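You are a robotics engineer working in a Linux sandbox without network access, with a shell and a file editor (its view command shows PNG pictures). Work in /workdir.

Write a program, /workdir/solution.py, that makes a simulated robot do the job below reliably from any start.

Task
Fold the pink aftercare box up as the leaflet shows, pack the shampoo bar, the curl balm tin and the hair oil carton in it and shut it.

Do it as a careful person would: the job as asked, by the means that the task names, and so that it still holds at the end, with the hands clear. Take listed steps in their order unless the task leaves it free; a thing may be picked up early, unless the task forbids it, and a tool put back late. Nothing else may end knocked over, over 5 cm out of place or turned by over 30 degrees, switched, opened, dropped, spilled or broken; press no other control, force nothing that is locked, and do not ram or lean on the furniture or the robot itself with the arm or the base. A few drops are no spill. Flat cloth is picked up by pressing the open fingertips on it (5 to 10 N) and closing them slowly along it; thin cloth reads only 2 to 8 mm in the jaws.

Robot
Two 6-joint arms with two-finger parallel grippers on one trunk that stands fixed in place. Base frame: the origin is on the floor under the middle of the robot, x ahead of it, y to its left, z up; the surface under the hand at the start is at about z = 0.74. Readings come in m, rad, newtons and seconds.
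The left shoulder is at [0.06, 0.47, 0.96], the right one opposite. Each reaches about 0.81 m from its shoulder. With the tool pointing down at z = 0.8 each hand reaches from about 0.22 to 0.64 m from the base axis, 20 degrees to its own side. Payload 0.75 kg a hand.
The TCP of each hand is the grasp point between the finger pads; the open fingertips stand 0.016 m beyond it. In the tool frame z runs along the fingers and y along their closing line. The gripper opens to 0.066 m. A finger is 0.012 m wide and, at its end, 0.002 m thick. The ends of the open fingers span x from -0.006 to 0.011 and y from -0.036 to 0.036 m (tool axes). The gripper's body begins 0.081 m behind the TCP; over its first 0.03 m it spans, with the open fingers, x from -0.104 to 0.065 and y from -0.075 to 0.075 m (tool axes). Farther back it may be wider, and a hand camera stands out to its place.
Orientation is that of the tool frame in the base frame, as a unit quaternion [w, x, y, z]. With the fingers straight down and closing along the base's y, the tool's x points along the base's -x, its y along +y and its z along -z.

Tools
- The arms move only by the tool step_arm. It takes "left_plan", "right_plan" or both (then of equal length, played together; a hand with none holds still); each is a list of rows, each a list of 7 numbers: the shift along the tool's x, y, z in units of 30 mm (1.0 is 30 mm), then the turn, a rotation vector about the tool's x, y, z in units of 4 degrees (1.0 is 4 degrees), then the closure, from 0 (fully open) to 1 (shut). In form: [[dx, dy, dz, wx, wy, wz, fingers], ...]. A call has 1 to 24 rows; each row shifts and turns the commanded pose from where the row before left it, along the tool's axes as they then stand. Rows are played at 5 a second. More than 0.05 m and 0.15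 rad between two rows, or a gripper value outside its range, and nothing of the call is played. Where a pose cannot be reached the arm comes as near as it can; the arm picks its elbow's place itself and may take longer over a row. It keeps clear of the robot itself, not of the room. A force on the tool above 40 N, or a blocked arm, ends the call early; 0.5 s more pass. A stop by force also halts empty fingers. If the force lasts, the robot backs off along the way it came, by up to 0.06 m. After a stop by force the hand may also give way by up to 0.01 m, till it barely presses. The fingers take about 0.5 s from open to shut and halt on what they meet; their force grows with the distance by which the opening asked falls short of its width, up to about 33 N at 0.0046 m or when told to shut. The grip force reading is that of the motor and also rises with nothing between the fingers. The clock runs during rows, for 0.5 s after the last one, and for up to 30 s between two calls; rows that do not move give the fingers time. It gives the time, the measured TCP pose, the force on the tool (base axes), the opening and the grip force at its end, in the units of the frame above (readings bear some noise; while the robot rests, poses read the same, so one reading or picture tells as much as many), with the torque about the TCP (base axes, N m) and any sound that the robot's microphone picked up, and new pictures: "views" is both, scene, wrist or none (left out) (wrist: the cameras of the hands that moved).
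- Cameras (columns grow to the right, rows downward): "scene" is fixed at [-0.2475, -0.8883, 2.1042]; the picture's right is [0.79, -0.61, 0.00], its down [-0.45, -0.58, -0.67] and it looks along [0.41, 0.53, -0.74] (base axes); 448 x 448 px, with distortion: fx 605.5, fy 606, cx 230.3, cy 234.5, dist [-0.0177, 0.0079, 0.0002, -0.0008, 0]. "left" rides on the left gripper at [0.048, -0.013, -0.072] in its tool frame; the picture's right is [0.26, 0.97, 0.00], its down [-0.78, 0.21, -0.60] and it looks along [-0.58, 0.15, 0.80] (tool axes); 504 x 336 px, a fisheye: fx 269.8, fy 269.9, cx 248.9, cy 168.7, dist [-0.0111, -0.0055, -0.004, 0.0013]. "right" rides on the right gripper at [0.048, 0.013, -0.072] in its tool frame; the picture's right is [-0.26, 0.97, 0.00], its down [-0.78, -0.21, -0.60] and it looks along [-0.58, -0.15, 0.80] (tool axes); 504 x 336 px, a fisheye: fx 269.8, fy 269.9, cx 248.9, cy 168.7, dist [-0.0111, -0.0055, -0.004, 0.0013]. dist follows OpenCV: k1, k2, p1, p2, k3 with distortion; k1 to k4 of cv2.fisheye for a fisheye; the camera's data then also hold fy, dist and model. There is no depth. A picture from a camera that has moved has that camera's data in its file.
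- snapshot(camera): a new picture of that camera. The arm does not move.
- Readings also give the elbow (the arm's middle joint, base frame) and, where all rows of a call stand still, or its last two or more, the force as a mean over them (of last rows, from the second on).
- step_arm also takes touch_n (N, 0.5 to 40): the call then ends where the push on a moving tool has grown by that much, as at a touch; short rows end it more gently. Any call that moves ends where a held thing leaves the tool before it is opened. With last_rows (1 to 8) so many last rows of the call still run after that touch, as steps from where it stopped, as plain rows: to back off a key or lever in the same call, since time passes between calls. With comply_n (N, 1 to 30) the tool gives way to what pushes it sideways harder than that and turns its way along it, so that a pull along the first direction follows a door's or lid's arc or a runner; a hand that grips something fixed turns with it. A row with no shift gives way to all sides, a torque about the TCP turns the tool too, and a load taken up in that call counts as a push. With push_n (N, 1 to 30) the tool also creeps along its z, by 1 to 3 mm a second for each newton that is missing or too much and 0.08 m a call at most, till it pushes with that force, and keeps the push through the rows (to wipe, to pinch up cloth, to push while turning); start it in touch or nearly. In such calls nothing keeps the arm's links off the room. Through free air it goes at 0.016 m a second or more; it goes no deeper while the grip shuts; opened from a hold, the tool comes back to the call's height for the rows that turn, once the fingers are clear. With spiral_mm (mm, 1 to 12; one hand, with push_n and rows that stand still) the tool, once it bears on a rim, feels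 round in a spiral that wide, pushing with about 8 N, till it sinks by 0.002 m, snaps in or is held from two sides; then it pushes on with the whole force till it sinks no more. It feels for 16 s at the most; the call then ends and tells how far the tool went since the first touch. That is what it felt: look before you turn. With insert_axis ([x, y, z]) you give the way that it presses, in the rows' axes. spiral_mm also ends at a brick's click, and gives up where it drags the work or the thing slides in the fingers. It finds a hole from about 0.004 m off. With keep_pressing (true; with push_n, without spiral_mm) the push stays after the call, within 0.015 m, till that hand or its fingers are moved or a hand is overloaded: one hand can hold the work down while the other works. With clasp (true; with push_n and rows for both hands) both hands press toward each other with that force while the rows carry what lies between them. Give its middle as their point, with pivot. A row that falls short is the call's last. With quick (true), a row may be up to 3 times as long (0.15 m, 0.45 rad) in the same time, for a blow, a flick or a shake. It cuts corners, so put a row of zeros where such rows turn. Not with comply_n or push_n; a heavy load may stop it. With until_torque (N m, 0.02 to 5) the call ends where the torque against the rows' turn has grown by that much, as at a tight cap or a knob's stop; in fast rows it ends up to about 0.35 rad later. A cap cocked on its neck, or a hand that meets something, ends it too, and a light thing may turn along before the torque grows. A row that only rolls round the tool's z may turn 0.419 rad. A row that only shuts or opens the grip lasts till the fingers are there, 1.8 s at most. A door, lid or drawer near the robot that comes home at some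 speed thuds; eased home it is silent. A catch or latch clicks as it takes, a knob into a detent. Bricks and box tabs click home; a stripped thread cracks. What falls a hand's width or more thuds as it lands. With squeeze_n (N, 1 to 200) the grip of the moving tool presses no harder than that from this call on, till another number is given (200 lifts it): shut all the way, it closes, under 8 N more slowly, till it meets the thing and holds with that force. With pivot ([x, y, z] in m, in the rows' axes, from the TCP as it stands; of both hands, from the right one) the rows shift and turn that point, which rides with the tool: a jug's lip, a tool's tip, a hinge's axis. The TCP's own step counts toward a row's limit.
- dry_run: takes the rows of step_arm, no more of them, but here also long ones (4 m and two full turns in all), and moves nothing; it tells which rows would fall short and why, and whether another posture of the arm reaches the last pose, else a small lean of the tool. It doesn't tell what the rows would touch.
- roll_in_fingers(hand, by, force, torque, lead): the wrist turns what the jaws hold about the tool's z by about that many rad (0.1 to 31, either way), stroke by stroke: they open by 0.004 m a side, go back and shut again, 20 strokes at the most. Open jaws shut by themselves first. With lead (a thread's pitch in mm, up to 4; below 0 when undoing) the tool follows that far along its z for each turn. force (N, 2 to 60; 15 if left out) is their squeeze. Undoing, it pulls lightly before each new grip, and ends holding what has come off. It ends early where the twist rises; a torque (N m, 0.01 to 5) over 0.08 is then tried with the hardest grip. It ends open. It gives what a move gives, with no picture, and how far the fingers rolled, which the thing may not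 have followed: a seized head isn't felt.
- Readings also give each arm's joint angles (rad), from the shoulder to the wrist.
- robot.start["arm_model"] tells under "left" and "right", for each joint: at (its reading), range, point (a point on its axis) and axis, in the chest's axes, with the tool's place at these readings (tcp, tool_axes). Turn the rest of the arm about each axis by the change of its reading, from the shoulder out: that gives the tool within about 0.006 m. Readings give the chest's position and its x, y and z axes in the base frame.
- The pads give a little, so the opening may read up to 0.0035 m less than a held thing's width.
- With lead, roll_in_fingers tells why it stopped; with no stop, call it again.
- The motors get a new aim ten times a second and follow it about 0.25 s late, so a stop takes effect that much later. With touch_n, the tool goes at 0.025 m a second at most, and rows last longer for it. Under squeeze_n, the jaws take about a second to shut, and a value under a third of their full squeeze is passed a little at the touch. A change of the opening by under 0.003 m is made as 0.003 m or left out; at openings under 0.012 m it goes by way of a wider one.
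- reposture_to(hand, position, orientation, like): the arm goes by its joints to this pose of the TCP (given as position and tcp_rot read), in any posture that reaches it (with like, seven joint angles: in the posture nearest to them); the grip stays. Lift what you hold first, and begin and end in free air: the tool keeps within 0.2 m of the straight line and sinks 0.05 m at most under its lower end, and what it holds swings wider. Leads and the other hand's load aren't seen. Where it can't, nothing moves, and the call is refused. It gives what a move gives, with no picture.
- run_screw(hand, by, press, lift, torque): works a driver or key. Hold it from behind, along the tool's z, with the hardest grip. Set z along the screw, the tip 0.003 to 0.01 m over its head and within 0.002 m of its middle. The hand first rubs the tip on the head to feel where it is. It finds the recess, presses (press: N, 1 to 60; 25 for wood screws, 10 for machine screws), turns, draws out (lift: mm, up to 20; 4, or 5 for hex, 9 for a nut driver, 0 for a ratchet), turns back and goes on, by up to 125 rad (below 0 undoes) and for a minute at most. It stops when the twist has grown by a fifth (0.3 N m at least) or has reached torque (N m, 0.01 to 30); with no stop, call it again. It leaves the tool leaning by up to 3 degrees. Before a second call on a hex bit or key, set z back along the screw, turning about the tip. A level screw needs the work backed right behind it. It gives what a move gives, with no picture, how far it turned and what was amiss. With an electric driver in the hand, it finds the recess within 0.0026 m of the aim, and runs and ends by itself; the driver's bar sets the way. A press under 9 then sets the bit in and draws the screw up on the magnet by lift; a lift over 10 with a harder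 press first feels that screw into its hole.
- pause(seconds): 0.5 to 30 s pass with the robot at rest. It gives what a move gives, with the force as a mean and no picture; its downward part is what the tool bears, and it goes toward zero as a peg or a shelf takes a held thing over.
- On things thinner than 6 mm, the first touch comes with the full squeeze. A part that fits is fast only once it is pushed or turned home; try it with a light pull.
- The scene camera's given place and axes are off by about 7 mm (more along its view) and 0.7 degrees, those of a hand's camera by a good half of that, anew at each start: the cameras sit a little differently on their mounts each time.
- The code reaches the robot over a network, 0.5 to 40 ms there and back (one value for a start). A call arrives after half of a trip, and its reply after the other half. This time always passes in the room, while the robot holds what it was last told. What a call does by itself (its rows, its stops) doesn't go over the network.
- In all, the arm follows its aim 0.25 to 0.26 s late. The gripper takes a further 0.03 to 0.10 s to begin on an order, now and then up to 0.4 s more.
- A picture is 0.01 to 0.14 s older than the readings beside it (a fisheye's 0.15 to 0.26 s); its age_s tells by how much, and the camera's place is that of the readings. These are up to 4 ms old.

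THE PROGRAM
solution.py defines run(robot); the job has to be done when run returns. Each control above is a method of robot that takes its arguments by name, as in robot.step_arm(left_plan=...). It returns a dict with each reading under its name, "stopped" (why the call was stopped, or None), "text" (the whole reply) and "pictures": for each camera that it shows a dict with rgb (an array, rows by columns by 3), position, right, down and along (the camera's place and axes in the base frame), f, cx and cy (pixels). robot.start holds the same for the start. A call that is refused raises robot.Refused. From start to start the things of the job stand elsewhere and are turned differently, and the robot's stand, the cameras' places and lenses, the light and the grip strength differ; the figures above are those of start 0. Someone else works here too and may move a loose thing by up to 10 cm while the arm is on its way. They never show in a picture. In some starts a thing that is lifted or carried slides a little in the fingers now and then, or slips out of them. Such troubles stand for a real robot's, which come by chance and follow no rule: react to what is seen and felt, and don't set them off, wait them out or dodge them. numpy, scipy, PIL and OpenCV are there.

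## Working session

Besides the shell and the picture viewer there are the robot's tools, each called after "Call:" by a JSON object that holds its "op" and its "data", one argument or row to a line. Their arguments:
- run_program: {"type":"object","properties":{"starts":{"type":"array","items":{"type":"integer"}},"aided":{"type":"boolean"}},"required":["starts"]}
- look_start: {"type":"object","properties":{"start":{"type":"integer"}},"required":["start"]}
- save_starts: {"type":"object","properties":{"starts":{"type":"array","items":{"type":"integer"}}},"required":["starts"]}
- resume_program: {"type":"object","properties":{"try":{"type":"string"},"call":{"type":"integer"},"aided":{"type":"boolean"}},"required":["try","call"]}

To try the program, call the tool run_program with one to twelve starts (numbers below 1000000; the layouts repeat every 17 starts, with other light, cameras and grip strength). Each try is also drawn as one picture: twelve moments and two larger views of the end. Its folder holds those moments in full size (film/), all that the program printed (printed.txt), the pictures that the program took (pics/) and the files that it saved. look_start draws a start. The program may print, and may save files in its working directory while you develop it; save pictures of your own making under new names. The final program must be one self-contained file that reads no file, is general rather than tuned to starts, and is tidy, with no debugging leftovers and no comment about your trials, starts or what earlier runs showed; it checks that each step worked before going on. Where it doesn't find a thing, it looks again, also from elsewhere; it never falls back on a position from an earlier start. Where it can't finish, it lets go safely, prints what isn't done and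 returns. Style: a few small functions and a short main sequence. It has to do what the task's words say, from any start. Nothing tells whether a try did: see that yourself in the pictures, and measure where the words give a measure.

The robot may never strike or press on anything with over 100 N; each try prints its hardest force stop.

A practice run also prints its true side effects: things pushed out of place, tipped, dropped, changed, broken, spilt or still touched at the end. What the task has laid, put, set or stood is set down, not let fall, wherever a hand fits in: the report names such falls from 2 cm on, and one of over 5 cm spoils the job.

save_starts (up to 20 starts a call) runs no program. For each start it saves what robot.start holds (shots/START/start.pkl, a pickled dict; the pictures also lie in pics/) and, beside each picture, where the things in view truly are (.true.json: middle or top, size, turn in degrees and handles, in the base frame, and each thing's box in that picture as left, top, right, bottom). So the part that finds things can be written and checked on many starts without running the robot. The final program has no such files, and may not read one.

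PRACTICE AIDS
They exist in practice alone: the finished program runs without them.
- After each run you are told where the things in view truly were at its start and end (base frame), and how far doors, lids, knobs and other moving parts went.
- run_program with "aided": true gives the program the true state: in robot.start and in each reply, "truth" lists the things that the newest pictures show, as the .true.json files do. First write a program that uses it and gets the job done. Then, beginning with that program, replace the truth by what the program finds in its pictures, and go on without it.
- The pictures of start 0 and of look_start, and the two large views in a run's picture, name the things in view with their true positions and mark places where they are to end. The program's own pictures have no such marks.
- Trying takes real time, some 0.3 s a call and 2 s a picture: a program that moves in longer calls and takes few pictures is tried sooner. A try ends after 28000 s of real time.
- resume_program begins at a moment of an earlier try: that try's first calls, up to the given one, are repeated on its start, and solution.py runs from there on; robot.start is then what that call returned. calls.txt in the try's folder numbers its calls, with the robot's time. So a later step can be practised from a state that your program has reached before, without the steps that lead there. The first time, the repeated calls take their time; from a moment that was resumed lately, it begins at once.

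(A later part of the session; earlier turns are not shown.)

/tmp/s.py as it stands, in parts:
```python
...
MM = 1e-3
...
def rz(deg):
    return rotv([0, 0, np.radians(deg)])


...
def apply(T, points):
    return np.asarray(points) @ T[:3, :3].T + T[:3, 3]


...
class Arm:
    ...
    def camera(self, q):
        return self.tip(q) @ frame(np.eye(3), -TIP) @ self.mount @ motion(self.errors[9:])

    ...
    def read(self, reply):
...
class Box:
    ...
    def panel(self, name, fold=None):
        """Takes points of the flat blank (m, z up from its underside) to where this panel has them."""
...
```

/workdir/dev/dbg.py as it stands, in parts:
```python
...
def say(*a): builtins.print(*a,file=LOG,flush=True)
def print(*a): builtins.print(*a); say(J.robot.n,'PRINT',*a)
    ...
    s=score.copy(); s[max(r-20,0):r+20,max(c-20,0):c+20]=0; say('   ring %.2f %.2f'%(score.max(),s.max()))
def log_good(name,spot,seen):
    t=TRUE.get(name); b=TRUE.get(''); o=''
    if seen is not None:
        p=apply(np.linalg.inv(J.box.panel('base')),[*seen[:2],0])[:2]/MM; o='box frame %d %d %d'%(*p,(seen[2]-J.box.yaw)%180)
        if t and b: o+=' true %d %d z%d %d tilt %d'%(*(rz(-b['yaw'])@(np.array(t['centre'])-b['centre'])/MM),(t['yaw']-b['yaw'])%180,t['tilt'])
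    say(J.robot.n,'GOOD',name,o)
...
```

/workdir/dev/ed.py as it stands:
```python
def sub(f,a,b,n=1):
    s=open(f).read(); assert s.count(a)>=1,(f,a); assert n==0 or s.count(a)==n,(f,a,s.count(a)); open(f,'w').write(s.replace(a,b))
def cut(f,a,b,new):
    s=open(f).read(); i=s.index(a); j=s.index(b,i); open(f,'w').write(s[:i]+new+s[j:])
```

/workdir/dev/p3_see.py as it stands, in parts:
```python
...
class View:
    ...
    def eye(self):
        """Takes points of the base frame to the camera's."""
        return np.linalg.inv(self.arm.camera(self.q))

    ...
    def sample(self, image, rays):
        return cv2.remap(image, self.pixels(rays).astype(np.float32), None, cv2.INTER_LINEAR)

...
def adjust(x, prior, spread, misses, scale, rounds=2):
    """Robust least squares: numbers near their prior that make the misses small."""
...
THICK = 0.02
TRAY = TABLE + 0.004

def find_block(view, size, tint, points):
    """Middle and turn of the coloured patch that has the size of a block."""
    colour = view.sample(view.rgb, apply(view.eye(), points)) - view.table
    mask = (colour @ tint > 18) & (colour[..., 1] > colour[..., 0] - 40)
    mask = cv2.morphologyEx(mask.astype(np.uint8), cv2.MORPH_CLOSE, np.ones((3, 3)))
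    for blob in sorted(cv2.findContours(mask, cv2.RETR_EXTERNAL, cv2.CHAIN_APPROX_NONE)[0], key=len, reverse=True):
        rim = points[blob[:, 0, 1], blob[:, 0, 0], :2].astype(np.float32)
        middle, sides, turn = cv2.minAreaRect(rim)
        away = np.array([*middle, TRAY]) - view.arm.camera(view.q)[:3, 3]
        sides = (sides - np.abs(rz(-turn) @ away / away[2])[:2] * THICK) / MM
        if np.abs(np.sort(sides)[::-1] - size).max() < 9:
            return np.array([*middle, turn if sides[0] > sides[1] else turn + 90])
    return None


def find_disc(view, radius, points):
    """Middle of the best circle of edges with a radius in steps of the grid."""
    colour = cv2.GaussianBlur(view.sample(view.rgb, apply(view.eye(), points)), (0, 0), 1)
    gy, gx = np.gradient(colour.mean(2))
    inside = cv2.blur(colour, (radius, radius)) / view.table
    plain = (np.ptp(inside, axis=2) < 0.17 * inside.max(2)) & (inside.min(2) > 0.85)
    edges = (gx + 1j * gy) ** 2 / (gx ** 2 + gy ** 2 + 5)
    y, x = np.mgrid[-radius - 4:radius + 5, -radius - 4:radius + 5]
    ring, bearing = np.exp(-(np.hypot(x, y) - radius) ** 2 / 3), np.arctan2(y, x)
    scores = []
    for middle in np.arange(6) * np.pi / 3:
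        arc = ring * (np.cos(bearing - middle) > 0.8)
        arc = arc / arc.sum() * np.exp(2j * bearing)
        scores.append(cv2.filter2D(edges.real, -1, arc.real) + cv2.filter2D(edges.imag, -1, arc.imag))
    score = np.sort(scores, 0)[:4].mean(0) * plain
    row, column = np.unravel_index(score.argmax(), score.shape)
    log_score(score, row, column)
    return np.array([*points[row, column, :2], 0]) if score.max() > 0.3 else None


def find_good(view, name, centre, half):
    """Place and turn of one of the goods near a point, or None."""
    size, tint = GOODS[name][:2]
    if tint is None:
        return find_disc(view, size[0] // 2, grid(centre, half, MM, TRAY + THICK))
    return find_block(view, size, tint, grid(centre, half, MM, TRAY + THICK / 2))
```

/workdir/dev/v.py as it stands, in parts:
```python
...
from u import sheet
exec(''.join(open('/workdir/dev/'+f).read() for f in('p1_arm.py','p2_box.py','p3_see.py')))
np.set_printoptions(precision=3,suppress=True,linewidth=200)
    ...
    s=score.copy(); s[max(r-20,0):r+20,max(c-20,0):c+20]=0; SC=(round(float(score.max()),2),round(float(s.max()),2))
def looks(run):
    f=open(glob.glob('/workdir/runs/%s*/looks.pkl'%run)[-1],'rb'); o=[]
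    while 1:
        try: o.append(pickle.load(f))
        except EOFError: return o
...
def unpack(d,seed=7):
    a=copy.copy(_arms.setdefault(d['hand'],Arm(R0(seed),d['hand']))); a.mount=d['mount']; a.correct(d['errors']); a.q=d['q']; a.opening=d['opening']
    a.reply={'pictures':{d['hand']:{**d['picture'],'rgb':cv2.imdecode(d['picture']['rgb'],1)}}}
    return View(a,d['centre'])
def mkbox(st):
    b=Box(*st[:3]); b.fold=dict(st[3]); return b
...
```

View /tmp/a.png

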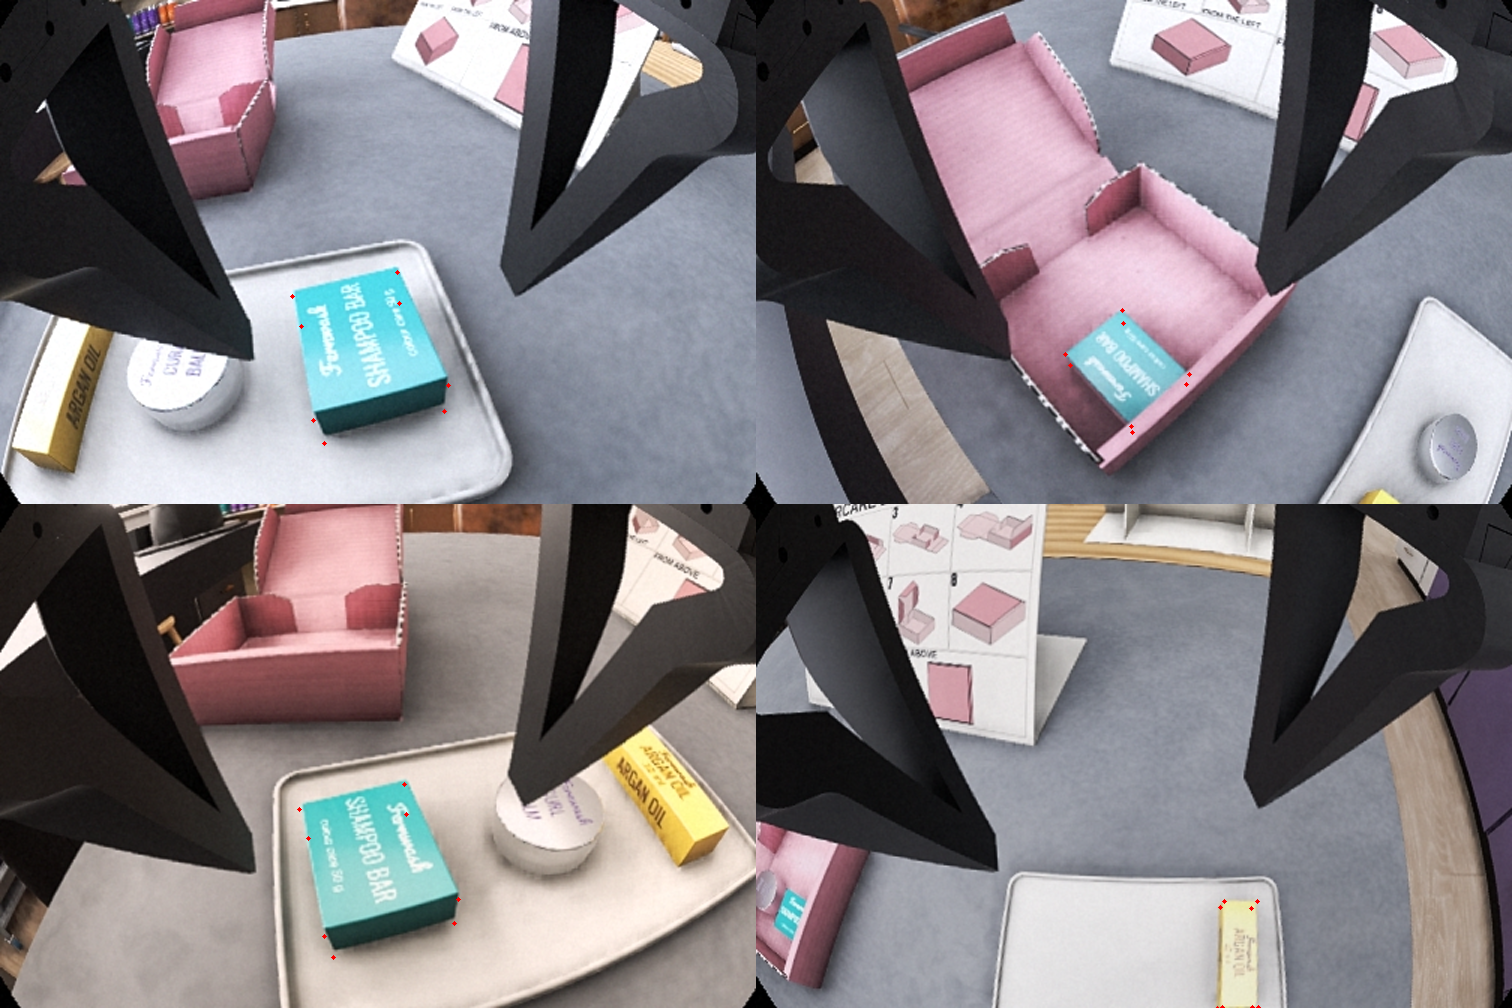

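```bash
cd /workdir/dev && python3 - <<'E'
from ed import *
f='p3_see.py'
cut(f,'def find_block(','def find_disc(','''def fit_block(eye, size, rim):
    """Place and turn of a block whose shadow, cast from the eye on its middle plane, has this rim; and the misses."""
    corners = np.array(list(product((-0.5, 0.5), repeat=3))) * [size[0] * MM, size[1] * MM, THICK]
    bearings = np.arange(24) * np.pi / 12
    ways = np.array([np.cos(bearings), np.sin(bearings)])

    def misses(x):
        rays = corners @ rz(x[2]).T + [*x[:2], TRAY + THICK / 2] - eye
        shadow = eye[:2] + rays[:, :2] * (TRAY + THICK / 2 - eye[2]) / rays[:, 2:]
        return ((shadow @ ways).max(0) - (rim @ ways).max(0)) / MM

    middle, _, turn = cv2.minAreaRect(rim.astype(np.float32))
    fits = [adjust(x, x, np.array([0.02, 0.02, 20]), misses, 2, 12) for x in (np.r_[middle, turn], np.r_[middle, turn + 90])]
    best = min(fits, key=lambda x: np.abs(misses(x)).sum())
    return best, misses(best)


def find_block(view, size, tint, points):
    """Middle and turn of the coloured patch that has the shape of a block, of which a little may be hidden."""
    colour = view.sample(view.rgb, apply(view.eye(), points)) - view.table
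    mask = (colour @ tint > 18) & (colour[..., 1] > colour[..., 0] - 40)
    mask = cv2.morphologyEx(mask.astype(np.uint8), cv2.MORPH_CLOSE, np.ones((3, 3)))
    for blob in sorted(cv2.findContours(mask, cv2.RETR_EXTERNAL, cv2.CHAIN_APPROX_NONE)[0], key=len, reverse=True)[:4]:
        spot, misses = fit_block(view.arm.camera(view.q)[:3, 3], size, points[blob[:, 0, 1], blob[:, 0, 0], :2])
        log_fit(misses)
        if np.median(np.abs(misses)) < 3.5 and -6 < misses.min() and misses.max() < 15:
            return spot
    return None


''')
open('dbg.py','a').write('')
sub('dbg.py','def log_good(',"def log_fit(m): say('   fit %.1f %.1f %.1f'%(np.median(np.abs(m)),m.min(),m.max()))\ndef log_good(")
sub('v.py','def looks(',"def log_fit(m):\n    global SC\n    SC=SC+[np.round([np.median(np.abs(m)),m.min(),m.max()],1).tolist()] if isinstance(SC,list) else []\nSC=[]\ndef looks(")
E
cat > gb.py <<'E'
exec(open('/workdir/dev/v.py').read())
for run in sys.argv[1:]:
  for L in looks(run):
    if L['kind']!='good' or 'tin' in L['name']: continue
    v=unpack(L['views'][0]); SC=[]; s=find_good(v,L['name'],L['centre'],L['half']); b=mkbox(L['after']); tb=L['truth']['']; t=L['truth'].get(L['name'])
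    if t is None: continue
    true=rz(-tb['yaw'])@(np.array(t['centre'])-tb['centre'])/MM
    if s is None: print(run[-2:],L['n'],L['name'][:4],'NONE',true[:2].round(),SC[:2]); continue
    p=apply(np.linalg.inv(b.panel('base')),[*s[:2],0])[:2]/MM
    print(run[-2:],L['n'],L['name'][:4],'close' if L['half']<.1 else 'box  ' if abs(true[1])<70 else 'far  ',(p-true[:2]).round(),round((s[2]-b.yaw-t['yaw']+tb['yaw']+90)%180-90),SC)
E
python3 gb.py 072_start26 072_start23 072_start31 074_start27 075_start34 075_start36 075_start37 075_start38 075_start42 | sort -k3,4 -s
```

```text
26 698 hair NONE [ 230. -151.] [[33.4, -53.5, 26.6], [42.2, -73.8, 20.1]]
27 724 hair NONE [ -80. -195.] [[27.9, -41.2, -0.8], [0.9, -0.2, 27.9]]
38 644 hair NONE [  65. -446.] [[21.6, -30.0, 0.4], [0.9, -0.8, 20.9]]
42 672 hair NONE [ -16. -267.] []
26 746 hair box   [0. 3.] -1 [[14.1, -53.1, 0.8], [1.5, 0.7, 3.2]]
23 762 hair box   [5. 5.] 1 [[1.9, -0.4, 8.0]]
31 738 hair box   [-0.  3.] 0 [[2.2, 0.7, 3.5]]
27 743 hair box   [-1.  2.] 2 [[1.6, 0.2, 3.8]]
34 696 hair box   [-1.  0.] -2 [[1.5, 0.1, 2.8]]
36 660 hair box   [4. 6.] 0 [[2.0, -0.4, 9.4]]
37 695 hair box   [-1.  1.] 0 [[0.8, -0.4, 2.4]]
38 678 hair box   [0. 1.] 0 [[1.1, -0.2, 2.2]]
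42 698 hair box   [1. 2.] 0 [[1.2, -0.3, 2.8]]
26 702 hair close [-3.  0.] -1 [[0.4, -1.2, 0.1]]
26 717 hair close [-3. -1.] -1 [[0.4, -1.1, 0.3]]
26 732 hair close [-1. -2.] -1 [[1.4, -0.2, 7.2]]
23 748 hair close [-6. -1.] -2 [[0.3, -0.4, 0.7]]
31 724 hair close [-5.  1.] 0 [[0.3, -0.3, 0.9]]
27 726 hair close [-0.  0.] 0 [[0.7, -0.2, 2.9]]
34 679 hair close [-14.  -4.] -2 [[0.9, -0.0, 1.5]]
36 643 hair close [-2.  1.] -1 [[0.3, -0.6, 0.8]]
37 678 hair close [-0.  1.] 0 [[0.6, -0.4, 1.1]]
38 648 hair close [2. 2.] 0 [[0.3, -0.7, 0.4]]
38 661 hair close [1. 2.] 0 [[0.2, -0.4, 0.5]]
42 681 hair close [-5.  1.] 0 [[0.2, -0.7, 0.5]]
26 700 hair far   [-3.  2.] -1 [[58.0, -97.3, 26.4], [0.4, -1.6, 1.0]]
26 714 hair far   [-1.  1.] -1 [[0.3, -1.4, 0.6]]
26 729 hair far   [-2.  1.] -1 [[0.2, -1.2, 0.6]]
23 746 hair far   [-4.  0.] -1 [[66.3, -99.4, 16.3], [13.1, -20.0, 0.5], [10.7, -10.1, 23.7], [0.6, -0.8, 1.5]]
31 722 hair far   [-4.  1.] -1 [[0.6, -0.6, 1.4]]
34 677 hair far   [-15.  -1.] -1 [[59.6, -98.2, 19.2], [0.5, -1.1, 1.1]]
36 641 hair far   [-2.  2.] 0 [[60.4, -90.1, 9.8], [25.4, -44.5, -0.0], [0.2, -0.7, 0.4]]
37 676 hair far   [1. 2.] -1 [[69.2, -93.7, 0.0], [0.6, -1.4, 1.2]]
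38 646 hair far   [1. 1.] 0 [[0.3, -0.5, 0.8]]
38 658 hair far   [0. 1.] -1 [[12.9, -31.3, 21.3], [0.2, -0.6, 0.7]]
42 670 hair far   [-149.  136.] -63 [[1.5, -1.8, 8.6]]
42 678 hair far   [-4.  1.] 0 [[0.9, -0.5, 9.7]]
26 676 sham box   [1. 1.] 1 [[2.1, 0.6, 3.8]]
23 710 sham box   [2. 5.] 1 [[2.4, 0.0, 6.8]]
31 700 sham box   [3. 6.] -1 [[2.4, -0.0, 7.5]]
27 699 sham box   [3. 5.] 0 [[2.4, 0.0, 7.9]]
34 642 sham box   [1. 4.] 1 [[2.6, -0.2, 6.0]]
36 616 sham box   [3. 6.] 0 [[2.3, 0.1, 7.9]]
37 636 sham box   [2. 6.] -1 [[2.5, -0.0, 7.2]]
38 618 sham box   [1. 3.] -1 [[2.4, 0.1, 6.0]]
42 645 sham box   [1. 2.] -1 [[2.8, 0.2, 4.6]]
26 662 sham close [0. 4.] 0 [[0.5, -0.9, 0.8]]
23 696 sham close [-2. -0.] -1 [[1.0, -0.9, 1.9]]
31 686 sham close [-4.  1.] 0 [[1.1, -0.6, 1.6]]
27 682 sham close [-3. -2.] -1 [[0.8, -0.1, 1.4]]
34 625 sham close [-4.  1.] 0 [[1.0, -0.4, 1.7]]
36 599 sham close [0. 5.] 0 [[1.0, -1.1, 4.1]]
37 619 sham close [-1.  5.] 0 [[1.2, -0.6, 6.0]]
38 601 sham close [2. 2.] 0 [[0.4, -0.3, 1.0]]
42 628 sham close [0. 3.] 0 [[0.4, -0.7, 1.0]]
26 660 sham far   [-1.  1.] -1 [[0.5, -0.7, 0.7]]
23 694 sham far   [-1. -1.] -1 [[0.7, -1.5, 1.5]]
31 684 sham far   [-1.  2.] 0 [[1.0, -0.5, 2.7]]
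27 680 sham far   [-1.  0.] -1 [[0.9, -0.8, 3.6]]
34 623 sham far   [-5.  1.] 0 [[0.6, -0.6, 2.0]]
36 597 sham far   [1. 2.] 0 [[0.7, -1.2, 1.5]]
37 617 sham far   [3. 3.] 1 [[0.6, -1.8, 1.3]]
38 599 sham far   [2. 2.] -1 [[0.9, -0.2, 1.9]]
42 626 sham far   [1. 1.] 0 [[0.7, -0.6, 2.4]]
```

```bash
cd /workdir; wc -l dev/p*.py; cat dev/mk.sh
```

```text
  290 dev/p1_arm.py
   55 dev/p2_box.py
  359 dev/p3_see.py
  838 dev/p4_job.py
   14 dev/plot.py
 1556 total
#!/bin/sh
# usage: mk.sh 'UPTO=2; RESUME=[("060_start7",123)]'
cd /workdir/dev; cat p1_arm.py p2_box.py p3_see.py p4_job.py dbg.py > ../solution.py; printf '%s\n' "$1" >> ../solution.py; python3 -m py_compile ../solution.py
```

```bash
cd /workdir; cat dev/p1_arm.py dev/p2_box.py
```

```text
"""Folds the pink mailer box, packs the three goods and shuts the lid."""
from contextlib import suppress
from copy import deepcopy
from itertools import product

import cv2
import numpy as np
from scipy.spatial.transform import Rotation

MM = 1e-3
JOINTS = [0, 1, 3, 4, 5, 6]
OPEN = 0.066
ELBOW_MIN = 0.55
TABLE = 0.74
TIP = np.array([3.4, 0.0, 15.65]) * MM
DOWN = np.diag([-1.0, 1.0, -1.0])


def rotv(v):
    return cv2.Rodrigues(np.asarray(v, float))[0]


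def logr(R):
    return Rotation.from_matrix(R).as_rotvec()


def rx(deg):
    return rotv([np.radians(deg), 0, 0])


def ry(deg):
    return rotv([0, np.radians(deg), 0])


def rz(deg):
    return rotv([0, 0, np.radians(deg)])


def frame(R, p):
    T = np.eye(4)
    T[:3, :3], T[:3, 3] = R, p
    return T


def motion(numbers):
    return frame(rotv(numbers[3:6]), numbers[:3])


def apply(T, points):
    return np.asarray(points) @ T[:3, :3].T + T[:3, 3]


def blend(A, B, s):
    R = A[:3, :3] @ rotv(s * logr(A[:3, :3].T @ B[:3, :3]))
    return frame(R, (1 - s) * A[:3, 3] + s * B[:3, 3])


def gap(A, B):
    return np.linalg.norm(A[:3, 3] - B[:3, 3]), np.linalg.norm(logr(A[:3, :3].T @ B[:3, :3]))


class Mishap(Exception):
    """A step did not go as planned."""


class OutOfReach(Mishap):
    """An arm was asked for a pose that it cannot take."""


class Arm:
    """One arm: its kinematics, its calibration and what its motors were last told."""

    STIFFNESS = np.array([62, 290, 220, 40, 85, 12])
    SAG = np.array([0, 23, 20, 45, 45, 0]) * 1e-3
    DRAG = np.array([2, 2, 2, 2, 2, 0]) * 1e-3
    LOAD_DRAG = np.array([0, 12, 11, 30, 30, 0]) * 1e-3

    def __init__(self, robot, name):
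        self.robot, self.name = robot, name
        model = robot.start["arm_model"][name]
        chest = np.array(robot.start["chest position"])
        self.at = np.array(model["at"])[JOINTS]
        self.range = np.array(model["range"])[JOINTS]
        self.points = np.array(model["point"])[JOINTS] + chest
        axes = np.array(model["axis"])[JOINTS]
        self.axes = axes / np.linalg.norm(axes, axis=1, keepdims=True)
        self.home = frame(Rotation.from_matrix(np.array(model["tool_axes"]).T).as_matrix(), model["tcp"] + chest)
        reach = self.points[4] - self.points[0]
        self.heading = np.arctan2(reach[1], reach[0])
        self.correct(np.zeros(15))
        self.clicks = 0
        self.read(robot.start)
        picture = robot.start["pictures"][name]
        axes = Rotation.from_matrix(np.c_[picture["right"], picture["down"], picture["along"]]).as_matrix()
        self.mount = np.linalg.inv(self.chain(self.q)[0]) @ frame(axes, picture["position"])
        self.told, self.width = self.q, min(self.opening, OPEN)
        self.forget()

    def correct(self, errors):
        """Set the errors of the six joints' readings, of the arm's foot and of the camera's mount."""
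        self.errors, self.offset, self.shift = errors, errors[:6], errors[6:9]

    def forget(self):
        self.aim, self.bias, self.way, self.push = self.q, np.zeros(6), np.zeros(6), np.zeros(3)

    def chain(self, q):
        T, points, axes = np.eye(4), [], []
        for point, axis, angle in zip(self.points, self.axes, q - self.at):
            points.append(apply(T, point))
            axes.append(T[:3, :3] @ axis)
            R = rotv(axis * angle)
            T = T @ frame(R, point - R @ point)
        return T @ self.home, np.array(points), np.array(axes)

    def tip(self, q=None):
        """True pose of the point midway between the fingertips."""
        T = self.chain((self.q if q is None else q) + self.offset)[0]
        return frame(T[:3, :3], apply(T, TIP) + self.shift)

    def camera(self, q):
        return self.tip(q) @ frame(np.eye(3), -TIP) @ self.mount @ motion(self.errors[9:])

    def solve(self, tip, q):
        """Joint readings near q that put the fingertips at a true pose, and by how much they miss it."""
        goal = apply(tip, -TIP) - self.shift
        for _ in range(60):
            now, points, axes = self.chain(q + self.offset)
            miss = np.r_[goal - now[:3, 3], 0.2 * logr(tip[:3, :3] @ now[:3, :3].T)]
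            if np.abs(miss).max() < 2e-5:
                break
            J = np.r_[np.cross(axes, now[:3, 3] - points).T, 0.2 * axes.T]
            step = J.T @ np.linalg.solve(J @ J.T + 2e-5 * np.eye(6), miss)
            q = q + step * min(1, 0.3 / np.abs(step).max())
            q = np.clip(q, self.range[:, 0] + 0.05, self.range[:, 1] - 0.05)
            q[2] = max(q[2], ELBOW_MIN)
        return q, np.linalg.norm(miss)

    def read(self, reply):
        q = np.array(reply[self.name + "_joint angles"])[JOINTS]
        tcp, points, axes = self.chain(q)
        J = np.cross(axes, tcp[:3, 3] - points).T
        miss = reply[self.name + "_position"] - tcp[:3, 3]
        self.q = q + J.T @ np.linalg.solve(J @ J.T + 0.02 * np.eye(3), miss)
        self.force = np.array(reply[self.name + "_ft_force"])
        self.opening = reply[self.name + "_width"]
        self.clicks += str(reply.get("heard")).count("click")
        self.reply = reply

    def lead(self, q, push):
        """Motor aim that holds the joints at q against sag and friction while the fingertips push."""
        tcp, points, axes = self.chain(q)
        masses = ((points[2], 2, 0.5), (points[4], 4, 0.5), (apply(tcp, [0, 0, -0.1]), 6, 1.0))
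        load = sum(m * (np.arange(6) < n) * np.cross(axes, points - p)[:, 2] for p, n, m in masses)
        self.way = np.clip(self.way + (q - self.aim) / 3e-3, -1, 1)
        if push[2] < 0:
            self.way[1:3] = 1, 0
        self.aim = q
        effort = np.cross(axes, apply(tcp, TIP) - points) @ push / self.STIFFNESS
        return q + self.way * (self.DRAG + self.LOAD_DRAG * np.abs(load)) - self.SAG * load + self.bias + effort

    def row(self, told, width):
        step = np.linalg.inv(self.chain(self.told)[0]) @ self.chain(told)[0]
        self.told, self.width = told, width
        row = (*step[:3, 3] / 0.03, *np.degrees(logr(step[:3, :3])) / 4, np.clip(1 - width / OPEN, 0, 1))
        return [float(v) for v in row]

    def interrupted(self):
        """Whether the last call ended early because the grip gave way; any other stop is a mishap."""
        stop = self.reply["stopped"]
        if stop and "left the tool" not in stop:
            self.told, self.width = self.q, min(self.opening, OPEN)
            self.forget()
            raise Mishap(stop)
        return bool(stop)

    def aim_at(self, told):
        """Go by the joints to a motor aim. Unlike rows, this does not depend on the aim before."""
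        T = self.chain(told)[0]
        x, y, z, w = Rotation.from_matrix(T[:3, :3]).as_quat()
        try:
            self.read(self.robot.reposture_to(hand=self.name, position=T[:3, 3].tolist(), orientation=[w, x, y, z],
                                              like=np.insert(told, 2, 0).tolist()))
        except self.robot.Refused as refusal:
            raise OutOfReach(refusal) from None
        self.told = told
        if self.interrupted():
            self.aim_at(told)

    def play(self, orders, **options):
        """Send (motor aim, opening) orders. Card that slides off a fingertip is no reason to stop."""
        while orders:
            rows, done = [], []
            for i, (told, width) in enumerate(orders):
                length, turn = gap(self.chain(self.told)[0], self.chain(told)[0])
                n = int(max(length / 0.045, turn / 0.135)) + 1
                if len(rows) + n > 24:
                    break
                rows += [self.row(q, width) for q in np.linspace(self.told, told, n + 1)[1:]]
                done += [i] * (n - 1) + [i + 1]
            self.read(self.robot.step_arm(**{self.name + "_plan": rows}, **options))
            if self.interrupted():
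                row = int(self.reply["stopped"].split()[3])
                orders = orders[max(done[row - 1] - 1, 0):]
                self.aim_at(orders[0][0])
            else:
                orders = orders[done[-1]:]

    def route(self, goals, step, slack=0.004):
        """Joint angles and jaw openings, row by row, through (tip pose, opening) goals."""
        route, q, width = [], self.aim, self.width
        for goal, new_width in goals:
            start = self.tip(q)
            length, turn = gap(start, goal)
            n = int(max(length / step, turn / min(5 * step, 0.12))) + 1
            for s in np.arange(1, n + 1) / n:
                q, miss = self.solve(blend(start, goal, s), q)
                route.append((q, width + s * (new_width - width)))
            if miss > slack:
                raise OutOfReach("the %s hand does not reach" % self.name)
            width = new_width
        return route

    def follow(self, route, push=(0, 0, 0), wait=0, **options):
        before, self.push, orders = self.push, np.array(push, float), []
        for i, (q, width) in enumerate(route):
            s = min(1, (i + 1) / min(3, len(route)))
            orders.append((self.lead(q, before + s * (self.push - before)), width))
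        self.play(orders + orders[-1:] * wait, **options)

    def go(self, goals, step=0.02, **options):
        self.follow(self.route(goals, step), **options)

    def grip(self, width, squeeze=200, wait=4):
        self.follow([(self.aim, width)], self.push, wait, squeeze_n=squeeze)

    def trim(self, most=0.012, share=0.8):
        """Take the miss of the last move into account in the next ones."""
        self.bias = np.clip(self.bias + share * (self.aim - self.q), -most, most)

    def press(self, newtons, first=None):
        """Push down where the fingertips stand, correcting by the force that is felt."""
        push = np.array([0.0, 0.0, first or -newtons])
        for _ in range(3):
            self.follow([(self.aim, self.width)], push, wait=3)
            if abs(self.force[2] - newtons) < 3:
                break
            push[2] = np.clip(push[2] + 0.8 * (self.force[2] - newtons), -newtons - 10, -1)

    def posture(self, tips, spare=0.0):
        """Joint angles, elbow up and wrist unflipped, for a run of tip poses; None where it is out of reach."""
        away = tips[0][:2, 3] - self.points[0][:2]
        waist = self.at[0] + self.axes[0][2] * (np.arctan2(away[1], away[0]) - self.heading)
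        for roll in (0.0, 2.0, -2.0):
            q, run = np.array([waist, 0.4, 1.5, 0.0, 1.2, roll]), []
            for tip in tips:
                q, miss = self.solve(tip, q)
                if miss > MM or q[4] < 0.1 or abs(q[5]) > self.range[5, 1] - 0.05 - spare:
                    break
                run.append(q)
            else:
                return np.array(run)
        return None

    def travel(self, tip, width, clear, **options):
        """Go through free air, at least at height clear, to a tip pose."""
        lifted = [T.copy() for T in (self.tip(self.aim), tip)]
        for T in lifted:
            T[2, 3] = max(T[2, 3], clear)
        run = self.posture([lifted[1], tip])
        if run is None:
            raise OutOfReach("the %s hand does not reach" % self.name)
        if self.tip()[2, 3] < clear - 0.01:
            self.follow(self.route([(lifted[0], self.width)], 0.035, slack=0.1))
        self.forget()
        self.aim_at(self.lead(run[0], self.push))
        self.go([(tip, width)], 0.03, squeeze_n=200, **options)


def together(*moves):
    """Move both hands at once; each move is an arm and its (tip pose, opening) goals, one to a row."""
    plans = {arm.name + "_plan": [arm.row(arm.lead(q, arm.push), width) for q, width in arm.route(goals, 1)]
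             for arm, goals in moves}
    reply = moves[0][0].robot.step_arm(**plans)
    for arm, _ in moves:
        arm.read(reply)
        if reply["stopped"]:
            arm.told = arm.q
            arm.forget()
    if reply["stopped"]:
        raise Mishap(reply["stopped"])


CARD = 3.0
HINGES = {  # panel: parent, a point of its crease on the flat blank (mm), the direction in which it runs out
    "right side": ("base", (81.5, 0), 0),
    "left side": ("base", (-81.5, 0), 180),
    "right front ear": ("right side", (81.5, -73.2), -90),
    "right back ear": ("right side", (81.5, 73.2), 90),
    "left front ear": ("left side", (-81.5, -73.2), -90),
    "left back ear": ("left side", (-81.5, 73.2), 90),
    "front wall": ("base", (0, -76.5), -90),
    "wall top": ("front wall", (0, -125.7), -90),
    "inner wall": ("wall top", (0, -132.6), -90),
    "back wall": ("base", (0, 76.5), 90),
    "lid": ("back wall", (0, 125.7), 90),
    "right lid wing": ("lid", (77, 197), 0),
    "left lid wing": ("lid", (-77, 197), 180),
    "lid flap": ("lid", (0, 268.6), 90),
}
OUTLINES = [  # convex pieces of the blank (mm); those that the table leaves out are their mirror images
    ("base", [(81.5, -76.5), (81.5, 76.5)]),
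    ("front wall", [(82.7, -125.7), (82.7, -76.5)]),
    ("wall top", [(79.5, -132.6), (79.5, -125.7)]),
    ("inner wall", [(76, -179.1), (78.7, -132.6)]),
    ("back wall", [(81.8, 76.5), (81.8, 125.7)]),
    ("lid", [(77, 125.7), (77, 268.6)]),
    ("lid flap", [(72.8, 268.6), (61, 309.5)]),
    ("inner wall", [(28, -179.1), (29, -182.2), (60, -182.2), (61, -179.1)]),
    ("right side", [(81.5, -73.2), (130.8, -73.2), (130.8, 73.2), (81.5, 73.2)]),
    ("right front ear", [(84.5, -73.2), (84.5, -133), (118, -133.7), (127.6, -115), (128.8, -73.2)]),
    ("right back ear", [(84.5, 73.2), (128.8, 73.2), (128.9, 110), (119.6, 129), (84.5, 130.2)]),
    ("right lid wing", [(77, 131.1), (91.7, 136.4), (104.7, 151.2), (118.4, 176), (118.4, 246.5), (77, 262.5)]),
]


class Box:
    """Where the blank lies and how far each crease is folded (degrees)."""

    def __init__(self, x, y, yaw):
        self.x, self.y, self.yaw = x, y, yaw
        self.fold = dict.fromkeys(HINGES, 0.0)

    def panel(self, name, fold=None):
        """Takes points of the flat blank (m, z up from its underside) to where this panel has them."""
        if name == "base":
            return frame(rz(self.yaw), [self.x, self.y, TABLE])
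        parent, point, heading = HINGES[name]
        point = np.array([*point, CARD / 2]) * MM
        R = rz(heading) @ ry(-{**self.fold, **(fold or {})}[name]) @ rz(-heading)
        return self.panel(parent, fold) @ frame(R, point - R @ point)

    def crease(self, name, fold=None):
        """Frame on a crease: x runs out along the unfolded panel, y along the crease, z to the inside."""
        parent, point, heading = HINGES[name]
        return self.panel(parent, fold) @ frame(rz(heading), np.array([*point, CARD / 2]) * MM)
```

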